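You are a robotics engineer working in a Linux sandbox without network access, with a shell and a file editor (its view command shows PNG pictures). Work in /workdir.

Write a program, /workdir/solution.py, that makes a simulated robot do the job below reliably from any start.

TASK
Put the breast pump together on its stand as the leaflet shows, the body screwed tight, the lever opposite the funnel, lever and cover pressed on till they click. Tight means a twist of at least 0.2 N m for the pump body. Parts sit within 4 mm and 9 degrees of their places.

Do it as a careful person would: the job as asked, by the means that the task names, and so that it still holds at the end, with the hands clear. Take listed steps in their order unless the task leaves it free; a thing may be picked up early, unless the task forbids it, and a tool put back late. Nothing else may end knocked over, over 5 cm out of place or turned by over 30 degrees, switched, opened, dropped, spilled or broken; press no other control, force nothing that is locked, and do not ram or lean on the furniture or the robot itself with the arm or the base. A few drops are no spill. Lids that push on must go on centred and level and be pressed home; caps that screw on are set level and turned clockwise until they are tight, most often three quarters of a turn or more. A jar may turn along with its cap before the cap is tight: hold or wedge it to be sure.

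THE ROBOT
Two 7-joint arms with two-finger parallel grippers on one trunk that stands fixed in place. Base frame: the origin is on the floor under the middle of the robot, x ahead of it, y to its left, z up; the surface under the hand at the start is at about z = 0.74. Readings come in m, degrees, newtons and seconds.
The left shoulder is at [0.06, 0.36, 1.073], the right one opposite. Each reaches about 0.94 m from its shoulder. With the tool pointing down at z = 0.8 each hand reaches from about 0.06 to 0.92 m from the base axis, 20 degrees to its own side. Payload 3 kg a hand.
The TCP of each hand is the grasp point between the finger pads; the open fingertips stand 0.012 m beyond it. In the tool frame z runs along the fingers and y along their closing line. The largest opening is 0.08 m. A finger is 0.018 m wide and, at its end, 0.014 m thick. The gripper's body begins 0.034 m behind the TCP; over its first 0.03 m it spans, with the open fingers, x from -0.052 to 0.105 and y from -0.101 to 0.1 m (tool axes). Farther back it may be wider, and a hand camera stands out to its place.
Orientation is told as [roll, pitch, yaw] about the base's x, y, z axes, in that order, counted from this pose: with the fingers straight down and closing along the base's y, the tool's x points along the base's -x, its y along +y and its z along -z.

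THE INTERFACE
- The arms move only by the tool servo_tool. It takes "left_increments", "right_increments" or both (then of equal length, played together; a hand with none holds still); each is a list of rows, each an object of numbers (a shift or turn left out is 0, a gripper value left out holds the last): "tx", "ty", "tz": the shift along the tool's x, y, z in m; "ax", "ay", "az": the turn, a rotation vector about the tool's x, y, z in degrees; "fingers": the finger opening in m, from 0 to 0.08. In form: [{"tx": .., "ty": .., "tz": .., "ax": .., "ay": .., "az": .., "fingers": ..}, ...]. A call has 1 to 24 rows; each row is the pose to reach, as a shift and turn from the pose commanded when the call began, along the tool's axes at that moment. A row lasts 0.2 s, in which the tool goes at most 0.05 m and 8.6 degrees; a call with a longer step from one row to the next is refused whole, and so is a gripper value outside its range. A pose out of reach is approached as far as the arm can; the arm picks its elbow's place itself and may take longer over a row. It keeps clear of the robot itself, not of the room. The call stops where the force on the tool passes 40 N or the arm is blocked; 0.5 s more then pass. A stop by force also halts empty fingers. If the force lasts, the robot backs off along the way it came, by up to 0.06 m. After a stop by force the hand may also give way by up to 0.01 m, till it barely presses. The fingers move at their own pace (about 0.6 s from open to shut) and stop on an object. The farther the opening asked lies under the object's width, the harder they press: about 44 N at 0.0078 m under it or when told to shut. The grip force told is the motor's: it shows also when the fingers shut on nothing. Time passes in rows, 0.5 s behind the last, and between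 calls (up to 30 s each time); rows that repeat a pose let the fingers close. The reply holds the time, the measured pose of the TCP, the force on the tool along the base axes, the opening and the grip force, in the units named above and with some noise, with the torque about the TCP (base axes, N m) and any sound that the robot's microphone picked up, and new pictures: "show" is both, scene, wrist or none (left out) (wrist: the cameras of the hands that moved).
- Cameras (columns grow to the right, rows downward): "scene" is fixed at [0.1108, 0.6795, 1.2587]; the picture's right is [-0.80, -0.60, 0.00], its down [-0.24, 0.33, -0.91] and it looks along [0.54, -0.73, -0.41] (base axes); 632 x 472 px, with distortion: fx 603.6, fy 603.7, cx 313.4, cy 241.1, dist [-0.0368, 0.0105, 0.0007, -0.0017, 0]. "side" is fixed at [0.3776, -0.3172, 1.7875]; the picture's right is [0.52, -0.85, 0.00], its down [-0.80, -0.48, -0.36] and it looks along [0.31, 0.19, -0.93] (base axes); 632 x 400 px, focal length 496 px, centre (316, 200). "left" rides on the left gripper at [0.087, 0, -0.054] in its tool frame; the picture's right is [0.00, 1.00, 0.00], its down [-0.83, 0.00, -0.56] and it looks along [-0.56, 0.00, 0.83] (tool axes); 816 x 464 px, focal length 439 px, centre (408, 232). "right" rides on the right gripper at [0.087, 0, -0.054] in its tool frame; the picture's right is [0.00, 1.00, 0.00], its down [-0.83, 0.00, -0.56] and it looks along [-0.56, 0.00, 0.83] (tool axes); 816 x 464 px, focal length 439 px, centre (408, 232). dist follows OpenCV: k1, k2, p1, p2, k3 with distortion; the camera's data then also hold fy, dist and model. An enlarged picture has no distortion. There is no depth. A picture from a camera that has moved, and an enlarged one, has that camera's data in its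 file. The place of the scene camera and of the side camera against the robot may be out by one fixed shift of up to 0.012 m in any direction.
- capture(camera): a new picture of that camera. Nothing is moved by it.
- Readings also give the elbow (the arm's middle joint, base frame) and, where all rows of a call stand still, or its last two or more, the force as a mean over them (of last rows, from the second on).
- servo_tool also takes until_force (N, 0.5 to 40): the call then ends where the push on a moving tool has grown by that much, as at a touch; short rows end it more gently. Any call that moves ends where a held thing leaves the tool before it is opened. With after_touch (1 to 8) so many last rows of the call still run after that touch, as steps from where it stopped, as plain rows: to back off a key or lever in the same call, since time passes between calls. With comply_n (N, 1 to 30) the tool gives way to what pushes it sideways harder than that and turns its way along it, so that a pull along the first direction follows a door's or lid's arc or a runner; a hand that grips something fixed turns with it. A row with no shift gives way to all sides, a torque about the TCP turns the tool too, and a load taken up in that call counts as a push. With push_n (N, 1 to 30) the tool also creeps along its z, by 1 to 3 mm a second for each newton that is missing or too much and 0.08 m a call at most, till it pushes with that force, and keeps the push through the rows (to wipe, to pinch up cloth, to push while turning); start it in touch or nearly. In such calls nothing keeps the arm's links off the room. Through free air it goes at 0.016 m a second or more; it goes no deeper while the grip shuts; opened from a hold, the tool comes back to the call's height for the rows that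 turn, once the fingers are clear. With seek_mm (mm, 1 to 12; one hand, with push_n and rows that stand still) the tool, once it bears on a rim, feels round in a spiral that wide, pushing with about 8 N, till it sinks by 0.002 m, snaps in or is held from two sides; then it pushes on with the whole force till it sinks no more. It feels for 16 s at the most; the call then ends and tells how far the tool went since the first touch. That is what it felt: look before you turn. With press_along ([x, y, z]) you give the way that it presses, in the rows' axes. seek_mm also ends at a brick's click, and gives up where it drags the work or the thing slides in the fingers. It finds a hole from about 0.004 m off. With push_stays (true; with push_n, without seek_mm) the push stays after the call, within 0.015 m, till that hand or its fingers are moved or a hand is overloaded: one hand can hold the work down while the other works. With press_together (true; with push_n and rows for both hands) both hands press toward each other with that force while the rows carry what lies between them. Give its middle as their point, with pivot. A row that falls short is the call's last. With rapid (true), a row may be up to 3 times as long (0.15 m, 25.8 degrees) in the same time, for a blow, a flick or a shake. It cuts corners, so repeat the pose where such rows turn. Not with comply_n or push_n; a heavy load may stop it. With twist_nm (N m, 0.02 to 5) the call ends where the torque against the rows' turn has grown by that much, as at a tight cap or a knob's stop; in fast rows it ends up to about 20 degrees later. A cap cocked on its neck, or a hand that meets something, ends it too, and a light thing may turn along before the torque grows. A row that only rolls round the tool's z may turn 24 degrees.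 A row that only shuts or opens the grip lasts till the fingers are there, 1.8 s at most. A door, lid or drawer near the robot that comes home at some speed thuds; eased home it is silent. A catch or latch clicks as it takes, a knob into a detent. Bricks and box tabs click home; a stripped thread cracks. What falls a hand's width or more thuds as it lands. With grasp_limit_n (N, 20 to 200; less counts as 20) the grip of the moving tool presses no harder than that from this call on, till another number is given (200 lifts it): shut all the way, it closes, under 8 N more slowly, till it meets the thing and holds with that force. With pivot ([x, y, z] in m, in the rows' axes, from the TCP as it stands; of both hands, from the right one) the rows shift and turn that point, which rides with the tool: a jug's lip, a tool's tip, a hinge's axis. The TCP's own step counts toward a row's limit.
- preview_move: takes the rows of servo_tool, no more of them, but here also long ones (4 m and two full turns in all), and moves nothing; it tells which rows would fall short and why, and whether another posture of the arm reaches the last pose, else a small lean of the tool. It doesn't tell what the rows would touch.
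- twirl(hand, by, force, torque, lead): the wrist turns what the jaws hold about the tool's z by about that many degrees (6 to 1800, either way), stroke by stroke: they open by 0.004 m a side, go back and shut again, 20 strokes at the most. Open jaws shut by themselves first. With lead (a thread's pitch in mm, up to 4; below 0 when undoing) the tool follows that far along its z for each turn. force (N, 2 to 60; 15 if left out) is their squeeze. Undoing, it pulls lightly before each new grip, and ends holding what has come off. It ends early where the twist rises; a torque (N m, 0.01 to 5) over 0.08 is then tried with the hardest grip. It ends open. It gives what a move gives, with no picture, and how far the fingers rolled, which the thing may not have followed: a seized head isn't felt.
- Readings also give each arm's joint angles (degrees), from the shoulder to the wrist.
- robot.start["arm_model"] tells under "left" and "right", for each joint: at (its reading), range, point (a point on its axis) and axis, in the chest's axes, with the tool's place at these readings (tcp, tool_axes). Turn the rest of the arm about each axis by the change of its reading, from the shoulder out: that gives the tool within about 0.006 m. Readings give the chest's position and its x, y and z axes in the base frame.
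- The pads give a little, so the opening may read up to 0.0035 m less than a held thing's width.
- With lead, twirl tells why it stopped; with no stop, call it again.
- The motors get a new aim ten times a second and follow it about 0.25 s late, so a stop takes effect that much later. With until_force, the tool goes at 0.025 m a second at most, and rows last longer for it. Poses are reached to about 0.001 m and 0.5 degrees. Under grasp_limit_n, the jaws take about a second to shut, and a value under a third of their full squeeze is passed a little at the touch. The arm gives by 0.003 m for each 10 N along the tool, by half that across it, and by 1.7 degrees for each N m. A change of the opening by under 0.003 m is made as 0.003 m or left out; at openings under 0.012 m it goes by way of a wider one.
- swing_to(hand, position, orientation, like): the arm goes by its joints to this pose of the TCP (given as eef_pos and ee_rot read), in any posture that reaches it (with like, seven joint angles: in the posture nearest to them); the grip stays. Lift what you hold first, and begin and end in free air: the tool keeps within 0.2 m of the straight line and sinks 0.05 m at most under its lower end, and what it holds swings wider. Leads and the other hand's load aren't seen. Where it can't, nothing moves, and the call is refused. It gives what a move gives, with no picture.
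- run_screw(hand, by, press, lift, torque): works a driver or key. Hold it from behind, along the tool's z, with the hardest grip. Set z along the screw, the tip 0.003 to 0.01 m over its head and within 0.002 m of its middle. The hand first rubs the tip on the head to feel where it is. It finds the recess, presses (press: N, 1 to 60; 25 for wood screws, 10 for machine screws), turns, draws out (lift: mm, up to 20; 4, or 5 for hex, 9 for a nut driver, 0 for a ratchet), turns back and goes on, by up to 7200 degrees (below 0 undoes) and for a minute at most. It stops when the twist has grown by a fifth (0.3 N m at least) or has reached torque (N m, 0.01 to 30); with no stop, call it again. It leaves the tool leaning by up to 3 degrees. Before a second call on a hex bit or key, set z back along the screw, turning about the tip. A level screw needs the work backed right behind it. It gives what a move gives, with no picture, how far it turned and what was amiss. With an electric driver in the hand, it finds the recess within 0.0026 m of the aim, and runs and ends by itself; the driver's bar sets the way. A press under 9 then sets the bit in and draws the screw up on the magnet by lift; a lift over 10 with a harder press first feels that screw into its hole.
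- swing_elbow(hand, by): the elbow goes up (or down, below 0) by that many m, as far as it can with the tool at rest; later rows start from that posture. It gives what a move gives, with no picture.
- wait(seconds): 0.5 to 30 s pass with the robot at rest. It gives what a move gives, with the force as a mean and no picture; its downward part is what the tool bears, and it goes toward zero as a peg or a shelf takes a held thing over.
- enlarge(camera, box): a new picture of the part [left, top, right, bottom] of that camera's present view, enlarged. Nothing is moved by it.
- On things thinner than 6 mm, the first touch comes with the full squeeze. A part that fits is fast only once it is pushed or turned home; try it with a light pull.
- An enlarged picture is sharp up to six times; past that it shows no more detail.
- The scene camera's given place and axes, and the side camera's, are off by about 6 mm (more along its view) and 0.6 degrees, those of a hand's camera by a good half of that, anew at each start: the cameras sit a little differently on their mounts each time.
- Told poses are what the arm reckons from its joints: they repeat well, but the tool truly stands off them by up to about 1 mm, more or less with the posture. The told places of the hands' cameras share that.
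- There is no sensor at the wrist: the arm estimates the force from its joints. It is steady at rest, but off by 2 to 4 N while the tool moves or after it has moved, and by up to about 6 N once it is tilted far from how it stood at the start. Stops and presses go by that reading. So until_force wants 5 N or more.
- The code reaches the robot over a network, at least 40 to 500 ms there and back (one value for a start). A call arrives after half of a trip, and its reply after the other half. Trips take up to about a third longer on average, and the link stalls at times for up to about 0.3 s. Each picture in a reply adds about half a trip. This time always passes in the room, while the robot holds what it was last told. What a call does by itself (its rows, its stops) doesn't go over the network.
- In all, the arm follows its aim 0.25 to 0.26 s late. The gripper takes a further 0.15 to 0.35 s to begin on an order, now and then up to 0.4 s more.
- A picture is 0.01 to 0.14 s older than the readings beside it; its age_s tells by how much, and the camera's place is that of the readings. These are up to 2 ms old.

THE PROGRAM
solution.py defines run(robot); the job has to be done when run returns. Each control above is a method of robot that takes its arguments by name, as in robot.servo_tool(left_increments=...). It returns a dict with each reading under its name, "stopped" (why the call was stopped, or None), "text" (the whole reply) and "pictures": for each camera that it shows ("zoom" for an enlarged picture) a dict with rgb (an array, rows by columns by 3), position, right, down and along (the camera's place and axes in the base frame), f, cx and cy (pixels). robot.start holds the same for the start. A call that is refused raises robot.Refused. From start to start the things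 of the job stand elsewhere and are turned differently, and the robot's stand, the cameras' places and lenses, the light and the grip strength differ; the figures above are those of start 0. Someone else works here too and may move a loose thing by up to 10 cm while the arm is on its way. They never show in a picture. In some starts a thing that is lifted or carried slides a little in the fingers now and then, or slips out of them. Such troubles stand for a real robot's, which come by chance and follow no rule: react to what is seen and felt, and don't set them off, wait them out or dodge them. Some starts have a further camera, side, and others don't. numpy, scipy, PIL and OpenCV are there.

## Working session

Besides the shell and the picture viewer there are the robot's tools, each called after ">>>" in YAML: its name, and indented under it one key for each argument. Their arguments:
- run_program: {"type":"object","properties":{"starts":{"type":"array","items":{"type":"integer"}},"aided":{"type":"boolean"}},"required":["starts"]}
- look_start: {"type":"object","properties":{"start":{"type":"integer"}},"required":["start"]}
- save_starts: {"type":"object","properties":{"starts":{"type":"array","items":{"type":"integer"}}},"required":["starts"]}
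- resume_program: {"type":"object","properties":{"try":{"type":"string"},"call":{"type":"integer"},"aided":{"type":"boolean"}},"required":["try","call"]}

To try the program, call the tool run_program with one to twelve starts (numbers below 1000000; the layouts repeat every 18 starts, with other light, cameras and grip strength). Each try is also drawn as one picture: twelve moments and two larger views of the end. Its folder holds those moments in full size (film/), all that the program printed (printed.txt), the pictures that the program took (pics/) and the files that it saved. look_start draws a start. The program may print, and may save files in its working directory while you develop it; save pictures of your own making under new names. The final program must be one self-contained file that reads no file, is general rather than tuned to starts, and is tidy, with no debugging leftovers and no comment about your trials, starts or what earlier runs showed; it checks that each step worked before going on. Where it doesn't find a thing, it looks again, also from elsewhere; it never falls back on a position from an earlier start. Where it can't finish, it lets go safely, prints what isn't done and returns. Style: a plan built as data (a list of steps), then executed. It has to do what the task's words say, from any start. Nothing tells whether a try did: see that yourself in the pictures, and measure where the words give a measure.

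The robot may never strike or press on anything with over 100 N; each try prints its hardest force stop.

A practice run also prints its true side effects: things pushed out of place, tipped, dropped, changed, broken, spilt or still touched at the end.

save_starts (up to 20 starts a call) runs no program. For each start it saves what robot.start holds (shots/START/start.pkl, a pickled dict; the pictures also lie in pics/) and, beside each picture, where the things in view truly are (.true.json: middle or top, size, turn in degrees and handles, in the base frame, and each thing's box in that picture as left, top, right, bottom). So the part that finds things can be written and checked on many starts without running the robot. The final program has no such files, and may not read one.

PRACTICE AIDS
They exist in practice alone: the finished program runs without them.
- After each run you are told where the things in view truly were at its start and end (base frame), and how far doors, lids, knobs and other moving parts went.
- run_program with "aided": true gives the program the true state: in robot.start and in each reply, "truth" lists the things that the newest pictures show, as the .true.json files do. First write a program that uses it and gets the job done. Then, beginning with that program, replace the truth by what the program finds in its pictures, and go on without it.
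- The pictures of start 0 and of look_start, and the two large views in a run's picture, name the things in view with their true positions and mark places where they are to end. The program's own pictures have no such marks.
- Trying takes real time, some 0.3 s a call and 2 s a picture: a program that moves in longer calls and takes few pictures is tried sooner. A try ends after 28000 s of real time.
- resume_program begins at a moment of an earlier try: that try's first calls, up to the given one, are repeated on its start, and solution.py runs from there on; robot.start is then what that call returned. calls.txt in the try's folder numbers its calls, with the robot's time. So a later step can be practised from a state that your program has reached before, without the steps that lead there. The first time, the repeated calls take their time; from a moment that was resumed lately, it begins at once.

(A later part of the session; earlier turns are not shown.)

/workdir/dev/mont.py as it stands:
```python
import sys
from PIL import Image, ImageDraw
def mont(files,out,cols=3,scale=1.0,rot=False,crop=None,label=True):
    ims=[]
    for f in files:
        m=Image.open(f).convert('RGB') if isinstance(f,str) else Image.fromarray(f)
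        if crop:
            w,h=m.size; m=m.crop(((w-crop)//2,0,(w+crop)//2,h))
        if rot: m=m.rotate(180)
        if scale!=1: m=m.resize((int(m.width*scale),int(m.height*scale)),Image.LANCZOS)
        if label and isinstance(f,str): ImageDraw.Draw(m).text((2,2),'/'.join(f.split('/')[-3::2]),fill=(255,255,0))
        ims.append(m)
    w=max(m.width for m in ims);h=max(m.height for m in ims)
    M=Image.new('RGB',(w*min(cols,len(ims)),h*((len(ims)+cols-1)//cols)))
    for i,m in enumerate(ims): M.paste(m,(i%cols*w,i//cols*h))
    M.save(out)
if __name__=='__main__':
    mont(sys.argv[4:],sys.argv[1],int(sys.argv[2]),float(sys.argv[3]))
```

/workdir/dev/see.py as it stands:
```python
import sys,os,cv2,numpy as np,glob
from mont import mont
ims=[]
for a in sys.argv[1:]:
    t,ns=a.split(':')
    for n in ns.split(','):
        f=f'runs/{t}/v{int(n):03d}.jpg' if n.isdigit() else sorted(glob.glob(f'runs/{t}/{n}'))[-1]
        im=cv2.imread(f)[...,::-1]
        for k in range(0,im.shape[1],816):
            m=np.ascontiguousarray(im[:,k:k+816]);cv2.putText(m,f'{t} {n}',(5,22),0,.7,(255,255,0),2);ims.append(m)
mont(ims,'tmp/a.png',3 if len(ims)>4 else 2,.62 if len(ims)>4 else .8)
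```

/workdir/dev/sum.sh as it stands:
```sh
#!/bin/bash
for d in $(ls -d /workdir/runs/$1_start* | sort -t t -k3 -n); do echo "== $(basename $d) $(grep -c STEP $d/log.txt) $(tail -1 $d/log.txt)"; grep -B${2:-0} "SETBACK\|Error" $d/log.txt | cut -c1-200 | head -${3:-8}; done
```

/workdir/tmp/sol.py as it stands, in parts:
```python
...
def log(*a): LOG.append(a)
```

>>> run_program:
  starts: [0,1,2,3,4,5,9,11]
  aided: true

```text
start 0: the program ran to its end; ended at 1047 s after 794 calls; force stops 2, the hardest at 40 N; side effects: none; picture: runs/025_start0/film.png
truly, at the start (base frame, m): pump stand middle [0.569, -0.15, 0.763], turned 167.0 degrees; collecting bottle middle [0.724, 0.051, 0.787], turned 54.0 degrees; pump valve middle [0.85, -0.231, 0.752], turned 178.0 degrees; pump diaphragm middle [0.608, -0.032, 0.752], turned 180.0 degrees; pump stem middle [0.672, -0.267, 0.763], turned -177.0 degrees; pump funnel middle [0.781, 0.315, 0.769], turned -69.0 degrees; funnel cushion middle [0.728, 0.203, 0.762], turned 60.0 degrees; pump body middle [0.748, -0.177, 0.76], turned -119.0 degrees; pump lever middle [0.849, -0.37, 0.761], turned -96.0 degrees; funnel cover middle [0.508, 0.128, 0.752], turned -120.0 degrees; funnel block middle [0.61, 0.175, 0.751], turned -90.0 degrees; lever post middle [0.69, -0.37, 0.787], turned -90.0 degrees; leaflet middle [0.962, 0.033, 0.873], turned -90.0 degrees
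truly, at the end (base frame, m): pump stand middle [0.441, -0.039, 0.763], turned 145.0 degrees; collecting bottle middle [0.44, -0.039, 0.799], turned -114.0 degrees; pump valve middle [0.44, -0.039, 0.846], turned 124.0 degrees; pump diaphragm middle [0.439, -0.039, 0.909], turned 139.0 degrees; pump stem middle [0.44, -0.039, 0.924], turned -151.0 degrees; pump funnel middle [0.475, 0.013, 0.909], turned -51.0 degrees; funnel cushion middle [0.478, 0.018, 0.913], turned 126.0 degrees; pump body middle [0.45, -0.024, 0.873], turned -124.0 degrees; pump lever middle [0.428, -0.056, 0.878], turned -124.0 degrees; funnel cover middle [0.489, 0.025, 0.752], turned 48.0 degrees
insert lever: swing_to was refused: it found no way there; nothing moved
insert lever: the part in the hand can't be made out
insert cover: the cover has slipped out of the fingers
insert cover: the cover can't be reached
insert cover: the cover can't be reached
insert cover: the cover can't be reached
insert cover: the cover can't be reached
insert cover: the cover can't be reached
insert cover: the cover can't be reached
Not done: insert cover

start 1: the program ran to its end; ended at 1002 s after 583 calls; force stops 0; side effects: none; picture: runs/025_start1/film.png
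truly, at the start (base frame, m): pump stand middle [0.657, 0.159, 0.763], turned -88.0 degrees; collecting bottle middle [0.507, 0.123, 0.787], turned -21.0 degrees; pump valve middle [0.807, 0.15, 0.752], turned 40.0 degrees; pump diaphragm middle [0.655, 0.036, 0.752], turned -60.0 degrees; pump stem middle [0.555, 0.003, 0.763], turned 177.0 degrees; pump funnel middle [0.529, 0.221, 0.769], turned -48.0 degrees; funnel cushion middle [0.419, 0.23, 0.762], turned 173.0 degrees; pump body middle [0.782, -0.023, 0.76], turned -94.0 degrees; pump lever middle [0.711, -0.214, 0.764], turned 139.0 degrees; funnel cover middle [0.75, 0.463, 0.752], turned 76.0 degrees; lever post middle [0.646, -0.173, 0.787], turned -52.0 degrees; funnel block middle [0.61, 0.375, 0.751], turned -90.0 degrees
truly, at the end (base frame, m): pump stand middle [0.4, -0.051, 0.763], turned -148.0 degrees; collecting bottle middle [0.399, -0.051, 0.799], turned -118.0 degrees; pump valve middle [0.399, -0.051, 0.846], turned -140.0 degrees; pump diaphragm middle [0.399, -0.052, 0.909], turned -52.0 degrees; pump stem middle [0.4, -0.052, 0.924], turned -168.0 degrees; pump funnel middle [0.414, 0.01, 0.909], turned -15.0 degrees; funnel cushion middle [0.416, 0.016, 0.912], turned 165.0 degrees; pump body middle [0.404, -0.033, 0.873], turned -104.0 degrees; pump lever middle [0.394, -0.071, 0.878], turned -104.0 degrees; funnel cover middle [0.421, 0.037, 0.931], turned 104.0 degrees; funnel block middle [0.61, 0.375, 0.751], turned -90.0 degrees
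screw body: the right arm fell short
The pump is put together.

start 2: the program ran to its end; ended at 753 s after 602 calls; force stops 1, the hardest at 40 N; side effects: none; picture: runs/025_start2/film.png
truly, at the start (base frame, m): pump stand middle [0.492, 0.101, 0.763], turned 111.0 degrees; collecting bottle middle [0.644, 0.15, 0.787], turned 149.0 degrees; pump valve middle [0.728, 0.253, 0.752], turned -12.0 degrees; pump diaphragm middle [0.499, -0.082, 0.752], turned 104.0 degrees; pump stem middle [0.584, -0.123, 0.763], turned -49.0 degrees; pump funnel middle [0.42, 0.238, 0.769], turned 3.0 degrees; funnel cushion middle [0.709, 0.364, 0.762], turned 21.0 degrees; pump body middle [0.504, 0.385, 0.76], turned -93.0 degrees; pump lever middle [0.729, -0.025, 0.761], turned 77.0 degrees; funnel cover middle [0.774, 0.116, 0.752], turned 98.0 degrees; lever post middle [0.69, -0.22, 0.787], turned -90.0 degrees; funnel block middle [0.61, 0.325, 0.751], turned -90.0 degrees; leaflet middle [0.929, 0.176, 0.873], turned -92.0 degrees
truly, at the end (base frame, m): pump stand middle [0.492, 0.102, 0.763], turned 111.0 degrees; collecting bottle middle [0.492, 0.102, 0.799], turned 65.0 degrees; pump valve middle [0.492, 0.103, 0.846], turned -137.0 degrees; pump diaphragm middle [0.493, 0.102, 0.909], turned 91.0 degrees; pump stem middle [0.492, 0.102, 0.924], turned -45.0 degrees; pump funnel middle [0.539, 0.143, 0.909], turned 56.0 degrees; funnel cushion middle [0.544, 0.147, 0.913], turned 10.0 degrees; pump body middle [0.506, 0.114, 0.873], turned -139.0 degrees; pump lever middle [0.476, 0.089, 0.878], turned -139.0 degrees; funnel cover middle [0.56, 0.161, 0.932], turned 91.0 degrees; funnel block middle [0.61, 0.325, 0.751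], turned -90.0 degrees
insert lever: the part in the hand can't be made out
insert lever: the part in the hand can't be made out
The pump is put together.

start 3: the program ran to its end; ended at 770 s after 579 calls; force stops 0; side effects: none; picture: runs/025_start3/film.png
truly, at the start (base frame, m): pump stand middle [0.714, 0.13, 0.763], turned 4.0 degrees; collecting bottle middle [0.75, -0.027, 0.787], turned 36.0 degrees; pump valve middle [0.548, 0.036, 0.752], turned 42.0 degrees; pump diaphragm middle [0.845, 0.08, 0.752], turned -118.0 degrees; pump stem middle [0.832, -0.061, 0.763], turned 165.0 degrees; pump funnel middle [0.581, 0.276, 0.769], turned 79.0 degrees; funnel cushion middle [0.555, 0.159, 0.762], turned -86.0 degrees; pump body middle [0.784, 0.286, 0.76], turned 146.0 degrees; pump lever middle [0.759, -0.154, 0.761], turned 80.0 degrees; funnel cover middle [0.815, 0.458, 0.752], turned -52.0 degrees; funnel block middle [0.66, 0.325, 0.751], turned -90.0 degrees; lever post middle [0.747, -0.243, 0.787], turned -85.0 degrees
truly, at the end (base frame, m): pump stand middle [0.558, -0.128, 0.763], turned -19.0 degrees; collecting bottle middle [0.558, -0.127, 0.799], turned -162.0 degrees; pump valve middle [0.559, -0.127, 0.846], turned -141.0 degrees; pump diaphragm middle [0.558, -0.126, 0.909], turned 180.0 degrees; pump stem middle [0.559, -0.126, 0.924], turned -134.0 degrees; pump funnel middle [0.568, -0.065, 0.909], turned 114.0 degrees; funnel cushion middle [0.569, -0.06, 0.913], turned -18.0 degrees; pump body middle [0.561, -0.109, 0.873], turned -99.0 degrees; pump lever middle [0.555, -0.147, 0.878], turned -99.0 degrees; funnel cover middle [0.572, -0.038, 0.932], turned -34.0 degrees
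insert bottle: the right hand didn't get hold of a part
The pump is put together.

start 4: the program ran to its end; ended at 553 s after 385 calls; force stops 0; side effects: none; picture: runs/025_start4/film.png
truly, at the start (base frame, m): pump stand middle [0.7, 0.1, 0.763], turned -90.0 degrees; collecting bottle middle [0.804, -0.067, 0.787], turned -112.0 degrees; pump valve middle [0.598, 0.014, 0.752], turned -170.0 degrees; pump diaphragm middle [0.693, -0.046, 0.752], turned -139.0 degrees; pump stem middle [0.521, -0.101, 0.763], turned -27.0 degrees; pump funnel middle [0.512, 0.175, 0.769], turned 134.0 degrees; funnel cushion middle [0.825, 0.099, 0.762], turned 129.0 degrees; pump body middle [0.812, 0.292, 0.76], turned -10.0 degrees; pump lever middle [0.49, -0.001, 0.761], turned -116.0 degrees; funnel cover middle [0.811, 0.413, 0.752], turned 79.0 degrees; funnel block middle [0.66, 0.325, 0.751], turned -90.0 degrees; lever post middle [0.74, -0.22, 0.787], turned -90.0 degrees
truly, at the end (base frame, m): pump stand middle [0.607, 0.12, 0.763], turned -119.0 degrees; collecting bottle middle [0.607, 0.12, 0.799], turned -129.0 degrees; pump valve middle [0.607, 0.12, 0.846], turned 127.0 degrees; pump diaphragm middle [0.693, -0.046, 0.752], turned -139.0 degrees; pump stem middle [0.521, -0.101, 0.763], turned -27.0 degrees; pump funnel middle [0.523, 0.233, 0.76], turned 155.0 degrees; funnel cushion middle [0.825, 0.099, 0.762], turned 129.0 degrees; pump body middle [0.607, 0.102, 0.873], turned 88.0 degrees; pump lever middle [0.49, -0.001, 0.761], turned -116.0 degrees; funnel cover middle [0.811, 0.413, 0.752], turned 79.0 degrees; funnel block middle [0.66, 0.325, 0.751], turned -90.0 degrees; leaflet middle [0.992, 0.088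, 0.873], turned -91.0 degrees; lever post middle [0.74, -0.22, 0.787], turned -90.0 degrees
set_out stand: the stand has slipped out of the fingers
screw body: no clear way for the left arm
screw body: no clear way for the left arm
screw body: no clear way for the left arm
screw body: no clear way for the left arm
screw body: no clear way for the left arm
screw body: no clear way for the left arm
screw body: no clear way for the left arm
Not done: screw body, face body, insert diaphragm, insert stem, insert lever, insert funnel, insert cushion, insert cover

start 5: the program ran to its end; ended at 759 s after 550 calls; force stops 0; side effects: none; picture: runs/025_start5/film.png
truly, at the start (base frame, m): pump stand middle [0.651, 0.118, 0.763], turned -178.0 degrees; collecting bottle middle [0.637, -0.084, 0.787], turned 168.0 degrees; pump valve middle [0.547, -0.072, 0.752], turned 38.0 degrees; pump diaphragm middle [0.768, 0.046, 0.752], turned 73.0 degrees; pump stem middle [0.516, -0.207, 0.763], turned 116.0 degrees; pump funnel middle [0.488, 0.334, 0.769], turned 124.0 degrees; funnel cushion middle [0.768, 0.123, 0.762], turned -79.0 degrees; pump body middle [0.522, 0.122, 0.76], turned 119.0 degrees; pump lever middle [0.809, -0.235, 0.761], turned -42.0 degrees; funnel cover middle [0.667, 0.482, 0.752], turned 62.0 degrees; lever post middle [0.69, -0.22, 0.787], turned -90.0 degrees; funnel block middle [0.61, 0.325, 0.751], turned -90.0 degrees; leaflet middle [0.94, 0.108, 0.873], turned -84.0 degrees
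truly, at the end (base frame, m): pump stand middle [0.39, -0.02, 0.763], turned 145.0 degrees; collecting bottle middle [0.39, -0.021, 0.799], turned -20.0 degrees; pump valve middle [0.39, -0.021, 0.846], turned -179.0 degrees; pump diaphragm middle [0.389, -0.02, 0.909], turned 98.0 degrees; pump stem middle [0.39, -0.02, 0.924], turned 160.0 degrees; pump funnel middle [0.427, 0.029, 0.91], turned 138.0 degrees; funnel cushion middle [0.43, 0.034, 0.913], turned -64.0 degrees; pump body middle [0.401, -0.006, 0.873], turned -126.0 degrees; pump lever middle [0.377, -0.037, 0.879], turned -128.0 degrees; funnel cover middle [0.443, 0.052, 0.932], turned 56.0 degrees; funnel block middle [0.61, 0.325, 0.751], turned -90.0 degrees
insert diaphragm: the left hand didn't get hold of a part
The pump is put together.

start 9: the program ran to its end; ended at 413 s after 302 calls; force stops 0; side effects: none; picture: runs/025_start9/film.png
truly, at the start (base frame, m): pump stand middle [0.732, -0.067, 0.763], turned 179.0 degrees; collecting bottle middle [0.884, -0.283, 0.787], turned -29.0 degrees; pump valve middle [0.668, 0.1, 0.752], turned 164.0 degrees; pump diaphragm middle [0.585, 0.185, 0.752], turned -40.0 degrees; pump stem middle [0.608, 0.024, 0.763], turned -20.0 degrees; pump funnel middle [0.791, 0.318, 0.769], turned 30.0 degrees; funnel cushion middle [0.478, 0.167, 0.762], turned 96.0 degrees; pump body middle [0.938, 0.34, 0.76], turned 163.0 degrees; pump lever middle [0.588, -0.198, 0.761], turned 110.0 degrees; funnel cover middle [0.745, 0.159, 0.752], turned 175.0 degrees; funnel block middle [0.66, 0.325, 0.751], turned -90.0 degrees; lever post middle [0.74, -0.22, 0.787], turned -90.0 degrees
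truly, at the end (base frame, m): pump stand middle [0.732, -0.067, 0.763], turned 179.0 degrees; collecting bottle middle [0.884, -0.283, 0.787], turned -29.0 degrees; pump valve middle [0.668, 0.1, 0.752], turned 164.0 degrees; pump diaphragm middle [0.585, 0.185, 0.752], turned -40.0 degrees; pump stem middle [0.608, 0.024, 0.763], turned -20.0 degrees; pump funnel middle [0.791, 0.318, 0.769], turned 30.0 degrees; funnel cushion middle [0.478, 0.167, 0.762], turned 96.0 degrees; pump body middle [0.938, 0.34, 0.76], turned 163.0 degrees; pump lever middle [0.588, -0.198, 0.761], turned 110.0 degrees; funnel cover middle [0.745, 0.159, 0.752], turned 175.0 degrees
set_out stand: a place is out of the left arm's reach
set_out stand: a place is out of the left arm's reach
set_out stand: a place is out of the left arm's reach
set_out stand: a place is out of the left arm's reach
set_out stand: a place is out of the left arm's reach
set_out stand: a place is out of the left arm's reach
set_out stand: a place is out of the left arm's reach
Not done: set_out stand, insert bottle, insert valve, insert body, screw body, face body, insert diaphragm, insert stem, insert lever, insert funnel, insert cushion, insert cover

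start 11: the program ran to its end; ended at 829 s after 576 calls; force stops 0; side effects: none; picture: runs/025_start11/film.png
truly, at the start (base frame, m): pump stand middle [0.738, 0.095, 0.763], turned 86.0 degrees; collecting bottle middle [0.733, -0.019, 0.787], turned 59.0 degrees; pump valve middle [0.571, 0.258, 0.752], turned -47.0 degrees; pump diaphragm middle [0.465, -0.04, 0.752], turned -20.0 degrees; pump stem middle [0.664, -0.253, 0.763], turned -74.0 degrees; pump funnel middle [0.751, 0.252, 0.769], turned -34.0 degrees; funnel cushion middle [0.565, -0.048, 0.762], turned 46.0 degrees; pump body middle [0.899, 0.395, 0.76], turned 115.0 degrees; pump lever middle [0.853, -0.254, 0.761], turned -42.0 degrees; funnel cover middle [0.707, 0.496, 0.752], turned 141.0 degrees; lever post middle [0.74, -0.22, 0.787], turned -90.0 degrees; funnel block middle [0.66, 0.325, 0.751], turned -90.0 degrees
truly, at the end (base frame, m): pump stand middle [0.518, 0.11, 0.763], turned 66.0 degrees; collecting bottle middle [0.519, 0.111, 0.8], turned 123.0 degrees; pump valve middle [0.521, 0.113, 0.847], turned -12.0 degrees; pump diaphragm middle [0.524, 0.116, 0.91], turned 29.0 degrees; pump stem middle [0.524, 0.116, 0.925], turned -84.0 degrees; pump funnel middle [0.573, 0.153, 0.907], turned -6.0 degrees; funnel cushion middle [0.578, 0.157, 0.91], turned 116.0 degrees; pump body middle [0.537, 0.125, 0.873], turned -143.0 degrees; pump lever middle [0.506, 0.102, 0.88], turned -143.0 degrees; funnel cover middle [0.597, 0.17, 0.927], turned 123.0 degrees
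set_out stand: the stand isn't where it was
The pump is put together.
```

```bash
cd /workdir; dev/sum.sh 025
```

```text
== 025_start0 20 #794 1047s END real 1.41e+03 cpu 128
#348 456s SETBACK swing_to was refused: it found no way there; nothing moved
--
#361 473s SETBACK the part in the hand can't be made out
--
#563 744s SETBACK the cover has slipped out of the fingers
--
#604 805s SETBACK the cover can't be reached
--
== 025_start1 13 #583 1002s END real 1.55e+03 cpu 105
#241 405s SETBACK the right arm fell short
== 025_start2 14 #602 753s END real 1.24e+03 cpu 89.1
#371 462s SETBACK the part in the hand can't be made out
--
#383 474s SETBACK the part in the hand can't be made out
== 025_start3 13 #579 770s END real 1.27e+03 cpu 85.3
#66 89s SETBACK the right hand didn't get hold of a part
== 025_start4 6 #385 552s END real 759 cpu 64.4
#44 65s SETBACK the stand has slipped out of the fingers
--
#329 471s SETBACK no clear way for the left arm
--
#337 482s SETBACK no clear way for the left arm
#345 494s SETBACK no clear way for the left arm
#353 505s SETBACK no clear way for the left arm
#361 517s SETBACK no clear way for the left arm
== 025_start5 13 #550 758s END real 1.23e+03 cpu 103
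#278 388s SETBACK the left hand didn't get hold of a part
== 025_start9 0 #302 413s END real 447 cpu 93.7
#40 58s SETBACK a place is out of the left arm's reach
--
#82 116s SETBACK a place is out of the left arm's reach
--
#124 173s SETBACK a place is out of the left arm's reach
--
#166 231s SETBACK a place is out of the left arm's reach
--
== 025_start11 13 #576 829s END real 1.32e+03 cpu 89.9
#38 60s SETBACK the stand isn't where it was
```

```bash
cd /workdir && cat > dev/rg.sh <<'E'
#!/bin/bash
# rg.sh try from to [width]
awk -v a=$2 -v b=$3 '/^#/{n=substr($1,2)+0} n>=a&&n<=b' /workdir/runs/$1/log.txt | grep -v ' find (' | cut -c1-${4:-170}
E
chmod +x dev/rg.sh; dev/rg.sh 025_start0 335 385; echo; dev/rg.sh 025_start0 545 604; echo; dev/rg.sh 025_start2 358 384
```

```text
#335 438s review stem 0.806 0.713 [0.27 0.92 0.51] 0.0202 v335.jpg
#336 438s TRUTH (diaphragm [442 -40 909] 138 0) (stem [443 -40 924] -151 0)
#336 438s STEP insert lever 0
#336 438s fetch lever right 8.16 0.0082 [-58.7 -7.1 -61.5] [-0.41 0.89 -0.18] (1.1 1.15)
#340 447s inspect 0.799 [848 -369.9 759.9] v340.jpg
#343 452s grip 6.5 8.2 [-0.1 -0.11 -0.47] 44.3
#346 454s in hand 0.488 [-7.9 29.8 -0.5] [-24.9 -8.4 3.9] v346.jpg
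#346 454s hand over 1.12 [0.87 0.5 -0]
#346 454s meeting 8.72 [0.64 -0.07 0.92] [-3.6 51.4 11.6 86.6 48.4 101.2 -115.5] [26.6 31.2 8.1 102 39.2 32.1 -126]
#348 456s SETBACK swing_to was refused: it found no way there; nothing moved
#354 463s STEP insert lever 1
#354 463s hand over 1.12 [0.87 0.5 -0]
#354 463s meeting 8.72 [0.64 -0.07 0.92] [-3.6 51.4 11.6 86.6 48.4 101.2 -115.5] [26.6 31.2 8.1 102 39.2 32.1 -126]
#361 473s in hand 0.318 [13.3 -38.7 -30] [46.4 16 -0.3] v361.jpg
#361 473s SETBACK the part in the hand can't be made out
#367 480s aside 12.4 [0.65 -0.07 0.74]
#373 491s push -1.53 0 give -0.0762 [-1.9 -0.4 -1.5] 6.5
#374 493s push -0.63 2.1 give -0.0213 [-1.7 -0.1 -0.6] 6.5
#375 494s push -0.6 4.2 give -0.263 [-1.8 0.3 -0.6] 6.5

#546 723s watch right 0.463 [0.61 -0.05 1.08] [-0 -20.7 150.1]
#550 726s review cushion 0.816 0.631 [0.4 0.3 1.9] 0.0214 v550.jpg
#551 726s TRUTH (funnel [475 13 909] -51 51) (cushion [478 18 913] 126 53)
#551 726s STEP insert cover 0
#551 726s fetch cover left 1.03 0.018 [0 0 22.5] [-0 -0 -1] (0.427 inf)
#555 733s inspect 0.849 [507.9 128.1 751.9] v555.jpg
#558 738s grip 16.3 18 [0.43 -0.19 -0.36] 43.8
#561 740s in hand 0.802 [-0.21 -0.38 -0.03] [-0.06 -0.01 -0] v561.jpg
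#562 742s TEXT swing_to heard: thud / stopped (left hand): the held thing left the tool; the commanded pose is now the measured one
#563 744s SETBACK the cover has slipped out of the fingers
#604 805s survey leaflet(962 33 873 0) block(610 175 751 0) post(691 -370 787 0) stand(440 -40 765 0) bottle(440 -40 798 1) valve(441 -39 845 1) body(450 -24 873 0) diaph
#604 805s STEP insert cover 1
#604 805s fetch cover left inf 0.018 [-1.9 0 24.2] [0.26 0 -0.97] (0.427 inf)
#604 805s SETBACK the cover can't be reached

#359 447s inspect 0.701 [529.8 -95 759.1] v359.jpg
#362 452s grip 6.3 8.2 [0.29 0.1 -0.22] 27.6
#365 454s in hand 0.535 [-8.6 -5.1 12] [2.7 -8.9 -1.2] v365.jpg
#365 454s hand over 1.28 [-0.61 -0.79 -0]
#365 454s meeting 8.97 [0.51 -0.21 0.91] [47.4 32.2 -3.6 108 -34.2 15.9 -8.4] [-10.2 21.9 4.8 128.7 65.9 83 66.6]
#371 462s in hand 0.22 [4.6 -0.6 -8.3] [4.5 7.2 -1] v371.jpg
#371 462s SETBACK the part in the hand can't be made out
#377 469s STEP insert lever 1
#377 469s hand over 1.28 [-0.61 -0.79 -0]
#377 469s meeting 8.97 [0.51 -0.21 0.91] [47.4 32.2 -3.6 108 -34.2 15.9 -8.4] [-10.2 21.9 4.8 128.7 65.9 83 66.6]
#383 474s in hand 0.267 [5.9 1.7 -11.3] [11.2 11 3.2] v383.jpg
#383 474s SETBACK the part in the hand can't be made out
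```

```bash
cd /workdir && rm -f tmp/a.png; python3 dev/see.py 025_start0:340,346,361 025_start2:359,365,371; grep -h "in hand" runs/025_start*/log.txt | awk '{print $5}' | sort -n | head -20 | tr '\n' ' '; for s in 1 3 5 11; do grep -A12 "fetch lever" runs/025_start$s/log.txt | grep "fetch\|in hand\|grip" | cut -c1-120; done
```

```text
0.22 0.267 0.318 0.472 0.488 0.497 0.497 0.529 0.529 0.535 0.535 0.553 0.554 0.559 0.56 0.568 0.573 0.574 0.576 0.588 #419 710s fetch lever right 8.15 0.0082 [-59.6 -6.9 -56] [-0.11 0.86 0.5] (1.13 1.26)
#426 733s grip 6.4 8.2 [0.63 0.09 -0.6] 39.3
#429 736s in hand 0.801 [-2.2 -5.2 2.8] [13 -3.2 7.1] v429.jpg
#436 747s in hand 0.681 [-0.31 0.47 -0.07] [0.18 -0.08 1.07] v436.jpg
#439 754s grip 50.2 51 [0.31 0.2 -0.2] 39.4
#444 760s in hand 0.773 [-0.6 -0.11 -0.09] [0.6 0 -2.1] v444.jpg
#451 774s in hand 0.75 [-0.02 -0.1 0.01] [-0.2 0.3 2.1] v451.jpg
#404 534s fetch lever right 7.3 0.0082 [-60 -7.7 -63.4] [-0.25 0.97 0.05] (1.08 1.03)
#412 549s grip 6.2 8.2 [-0.29 0.03 -0.11] 29.1
#415 551s in hand 0.497 [0.3 -12 -0.7] [-3 0.2 -16.5] v415.jpg
#423 562s in hand 0.497 [-1 9.2 -1.6] [15.1 8.7 3.9] v423.jpg
#426 568s grip 49.6 51 [0.35 0.08 -0.13] 28.6
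#431 572s in hand 0.669 [-0.28 0.3 1.07] [0.7 -1.8 26.4] v431.jpg
#442 592s in hand 0.725 [-0.33 -0.16 0.46] [-0.18 0.33 -0.25] v442.jpg
#383 520s fetch lever right 8.14 0.0082 [-57.4 -7.4 -52] [-0.38 0.92 -0] (1.18 1.24)
#390 535s grip 5.9 8.2 [0.11 0.18 -0.36] 31.9
#393 537s in hand 0.6 [3.3 0.6 -3.4] [18.9 2.3 20.1] v393.jpg
#401 550s in hand 0.734 [1.4 3.5 -6] [-2 1.7 1.4] v401.jpg
#404 556s grip 49.9 51 [0.41 -0.21 0.31] 32.6
#409 560s in hand 0.679 [-0.11 -0.31 0.49] [0.04 -0.02 -0.19] v409.jpg
#416 571s in hand 0.603 [0.08 0.42 0.1] [0 -1.7 3.5] v416.jpg
#403 578s fetch lever right 11.5 0.0228 [6 -22.2 11.4] [-0.26 0.97 -0] (1.08 1.06)
#410 591s grip 22.6 22.8 [0.09 -0.01 0.17] 41.1
#413 594s in hand 0.78 [0.17 -0.34 -0.56] [-0.35 -0.08 0.54] v413.jpg
#421 606s in hand 0.755 [1.5 1.1 -0.3] [-1.5 -0.3 -3.5] v421.jpg
#424 612s grip 49.6 51 [-0.02 0.14 -0.05] 40.7
#429 616s in hand 0.775 [0.02 -0.39 0.14] [0.14 0.06 0.31] v429.jpg
#436 625s in hand 0.758 [0.46 -0.1 -0.14] [-0.5 0.03 -0.57] v436.jpg
```

View /workdir/tmp/a.png

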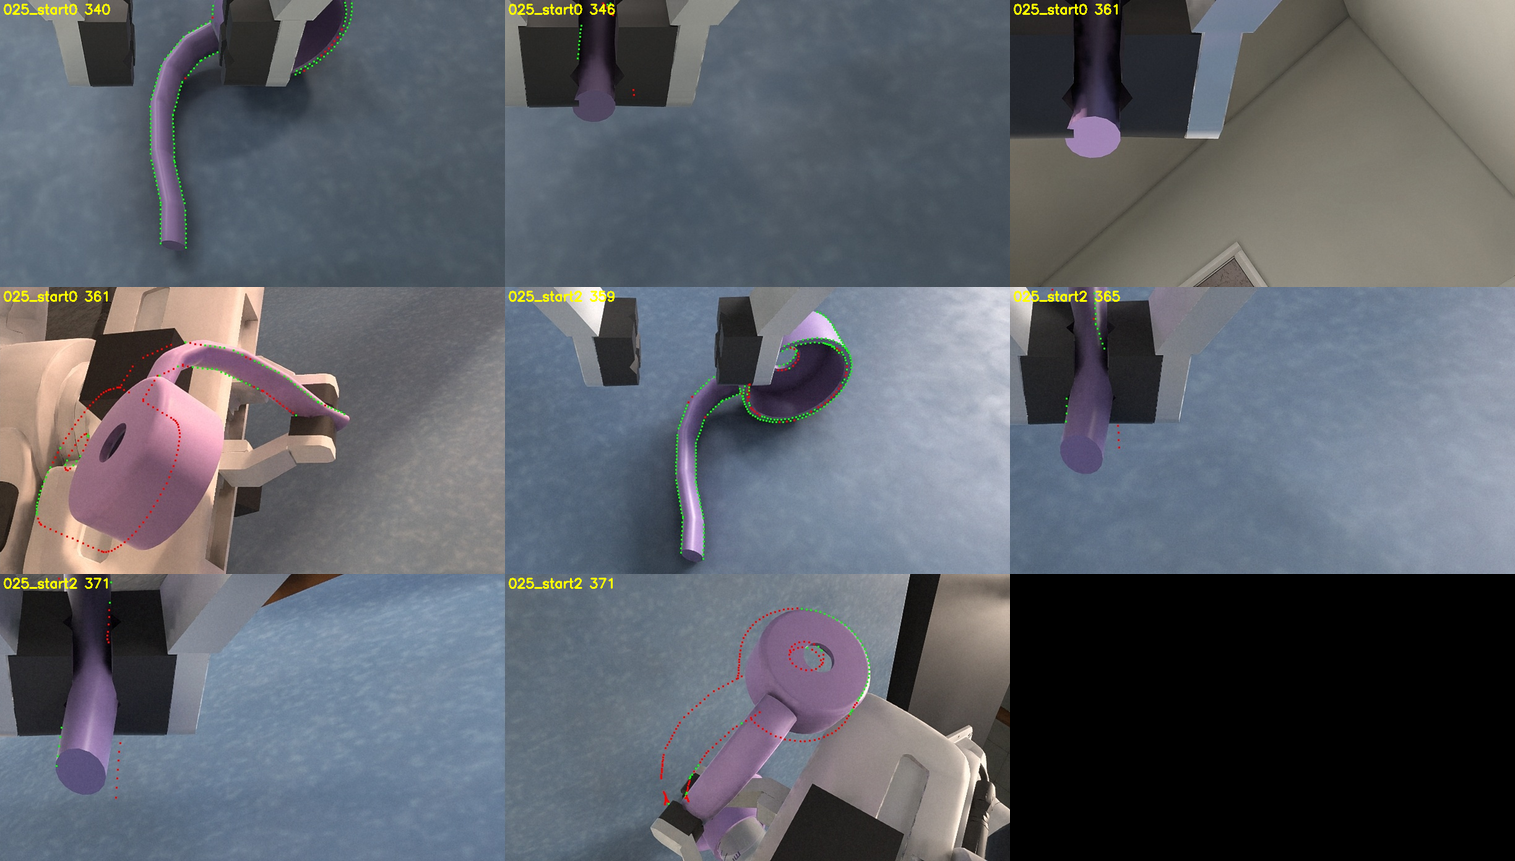

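```bash
cd /workdir && dev/rg.sh 025_start1 165 241 150 | grep -v "push\|TRUTH\|measure\|in hand\|line up"; echo; dev/rg.sh 025_start4 275 337 150| grep -v "push\|TRUTH\|measure\|in hand\|line up"; echo; grep -m4 "find\|survey" runs/025_start9/log.txt | cut -c1-700
```

```text
#170 272s seen [-0.1 0.03 0.45]
#173 278s watch right 0.302 [0.5 -0.23 1.08] [0.1 -20.8 119.9]
#175 278s review body 0.688 0.592 [-1.27 0.33 1.14] 0.995 v175.jpg
#176 278s STEP screw body 0
#176 278s screw 1.79 right 150 628
#181 291s review body 0.707 0.343 [5.9 1.4 0.9] 1 v181.jpg
#185 298s grip 49.3 50 [-0.14 0.18 -0.18] 38.2
#187 305s stroke 306 [-1.2 1.4 5.7] [-0.07 -0.07 -0.11] [8.1 15.8 42 130 -16.7 39.3 -191.6]
#194 317s review body 0.674 0.646 [4 0.4 1.4] 1 v194.jpg
#198 325s grip 49.3 50 [-0.53 -0.2 -0] 38.9
#199 329s stroke 182 [-2.6 1.5 3.5] [0.25 -0.06 0.11] [22 13.4 28 130.4 -9.9 38.2 -197.9]
#206 341s review body 0.695 0.377 [2.9 0.2 1.1] 0.999 v206.jpg
#210 348s grip 49.3 50 [-0.18 -0.26 0.36] 39.4
#211 352s stroke 179 [-1.6 1 3.3] [0.09 -0.1 0.09] [22.5 13.7 27.6 130.2 -10.4 38.2 -196.5]
#218 364s review body 0.679 0.635 [1.8 0.2 1.1] 1 v218.jpg
#222 372s grip 49.3 50 [-0.19 -0.27 -0.26] 39
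#223 374s stroke 90.4 [-4.8 3.8 8.2] [0.21 0.06 0.11] [31.9 12.7 18.3 130.3 -6.7 38 -109.1]
#228 385s swung [40.5 6.7 10 129.1 -2.2 44.4 67.9] [46.1 6.6 4.3 129.2 -1.1 44.2 67.2]
#230 386s review body 0.721 0.283 [1.28 0.3 1.12] 1 v230.jpg
#234 394s grip 49.3 50 [-0.15 -0.36 -0.04] 39.4
#234 394s brace right 150 1.48
#241 405s SETBACK the right arm fell short

#278 383s grip 49.2 50 [0.08 -0.07 0.39] 41.9
#279 387s stroke 180 [-3.3 -1.5 2.2] [-0.06 -0.34 0.01] [60.6 46.3 -26.5 79.2 21.9 59.6 100.5]
#288 399s review body 0.675 0.521 [2 0.7 0.4] 1 v288.jpg
#292 405s grip 49.2 50 [0.08 0.52 -0.37] 41.9
#293 406s stroke 19.2 [0.8 -0.2 4.5] [-0.38 0.09 -0.04] [41 43.1 0.3 79.4 -0.3 57.8 -49.2]
#300 412s review body 0.699 0.716 [1.8 0.7 0.4] 1 v300.jpg
#304 418s grip 49.2 50 [0.11 -0.21 0.08] 41.2
#304 418s brace left 225 2.82
#309 428s grip 48.8 53 [0.06 -0.02 0.5] 25.8
#311 436s tighten 0 [0.1 0.2 89.7] [-0.1 0.07 -0.14] [0.02 -0.44 -0.04]
#316 451s tighten 0 [-0.1 0.2 88.6] [-0.45 0.01 0.93] [-0.36 -0.1 -0.42]
#320 459s tighten 1 [-0.3 -0 1.5] [-0.33 0.03 -0.05] [-0.22 -0.28 0.18]
#321 461s tighten 2 [-0.3 -0 3.3] [-0.07 0.25 -0.2] [-0.07 -0.42 0.38]
#322 462s tighten 3 [-0.3 -0 5] [-0.19 0.29 -0.22] [-0.24 -0.13 0.26]
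#326 467s TEXT servo_tool left hand out of reach, approached as far as the arm can: row 3 (row 3: the arm is stretched; short by 0.017 m and 0.0 degre
#329 471s watch left 0.584 [0.66 0.31 1.07] [-0 -20.8 -104.9]
#329 471s SETBACK no clear way for the left arm
#330 473s TEXT servo_tool left hand out of reach, approached as far as the arm can: row 2 (row 2: the arm is stretched; short by 0.003 m and 1.0 degre
#331 474s TEXT servo_tool left hand out of reach, approached as far as the arm can: row 1 (row 1: the arm is stretched; short by 0.004 m and 0.0 degre
#332 475s TEXT servo_tool left hand out of reach, approached as far as the arm can: row 1 (row 1: the arm is stretched; short by 0.018 m and 0.0 degre
#337 482s SETBACK no clear way for the left arm

#34 32s find ((leaflet (0.713 0.887) True))
#34 32s find ((block (0.734 0.979) True) (post (0.471 0.974) True) (stand (0.539 0.96) True))
#34 32s find ((bottle (0.561 0.877) True) (valve (0.523 0.949) True) (valve (0.491 0.884) False) (valve (0.36 0.93) False) (diaphragm (0.64 0.938) True) (stem (0.64 0.908) True) (lever (0.612 0.908) True) (funnel (0.457 0.911) True) (cushion (0.6 0.966) True) (cover (0.599 0.924) True))
#34 32s survey leaflet(1e+03 51 874 0) block(660 326 751 0) stand(732 -66 764 0) post(740 -219 788 1) diaphragm(586 186 752 0) cushion(478 167 762 0) stem(608 25 763 0) cover(745 159 752 0) lever(587 -198 760 93) valve(668 100 752 0) bottle(885 -283 787 0) funnel(791 318 769 0) (([0 0 0] [0.07 0.21 -0.25]) ([0 -0 0] [0.11 -0.13 -0.07]))
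```

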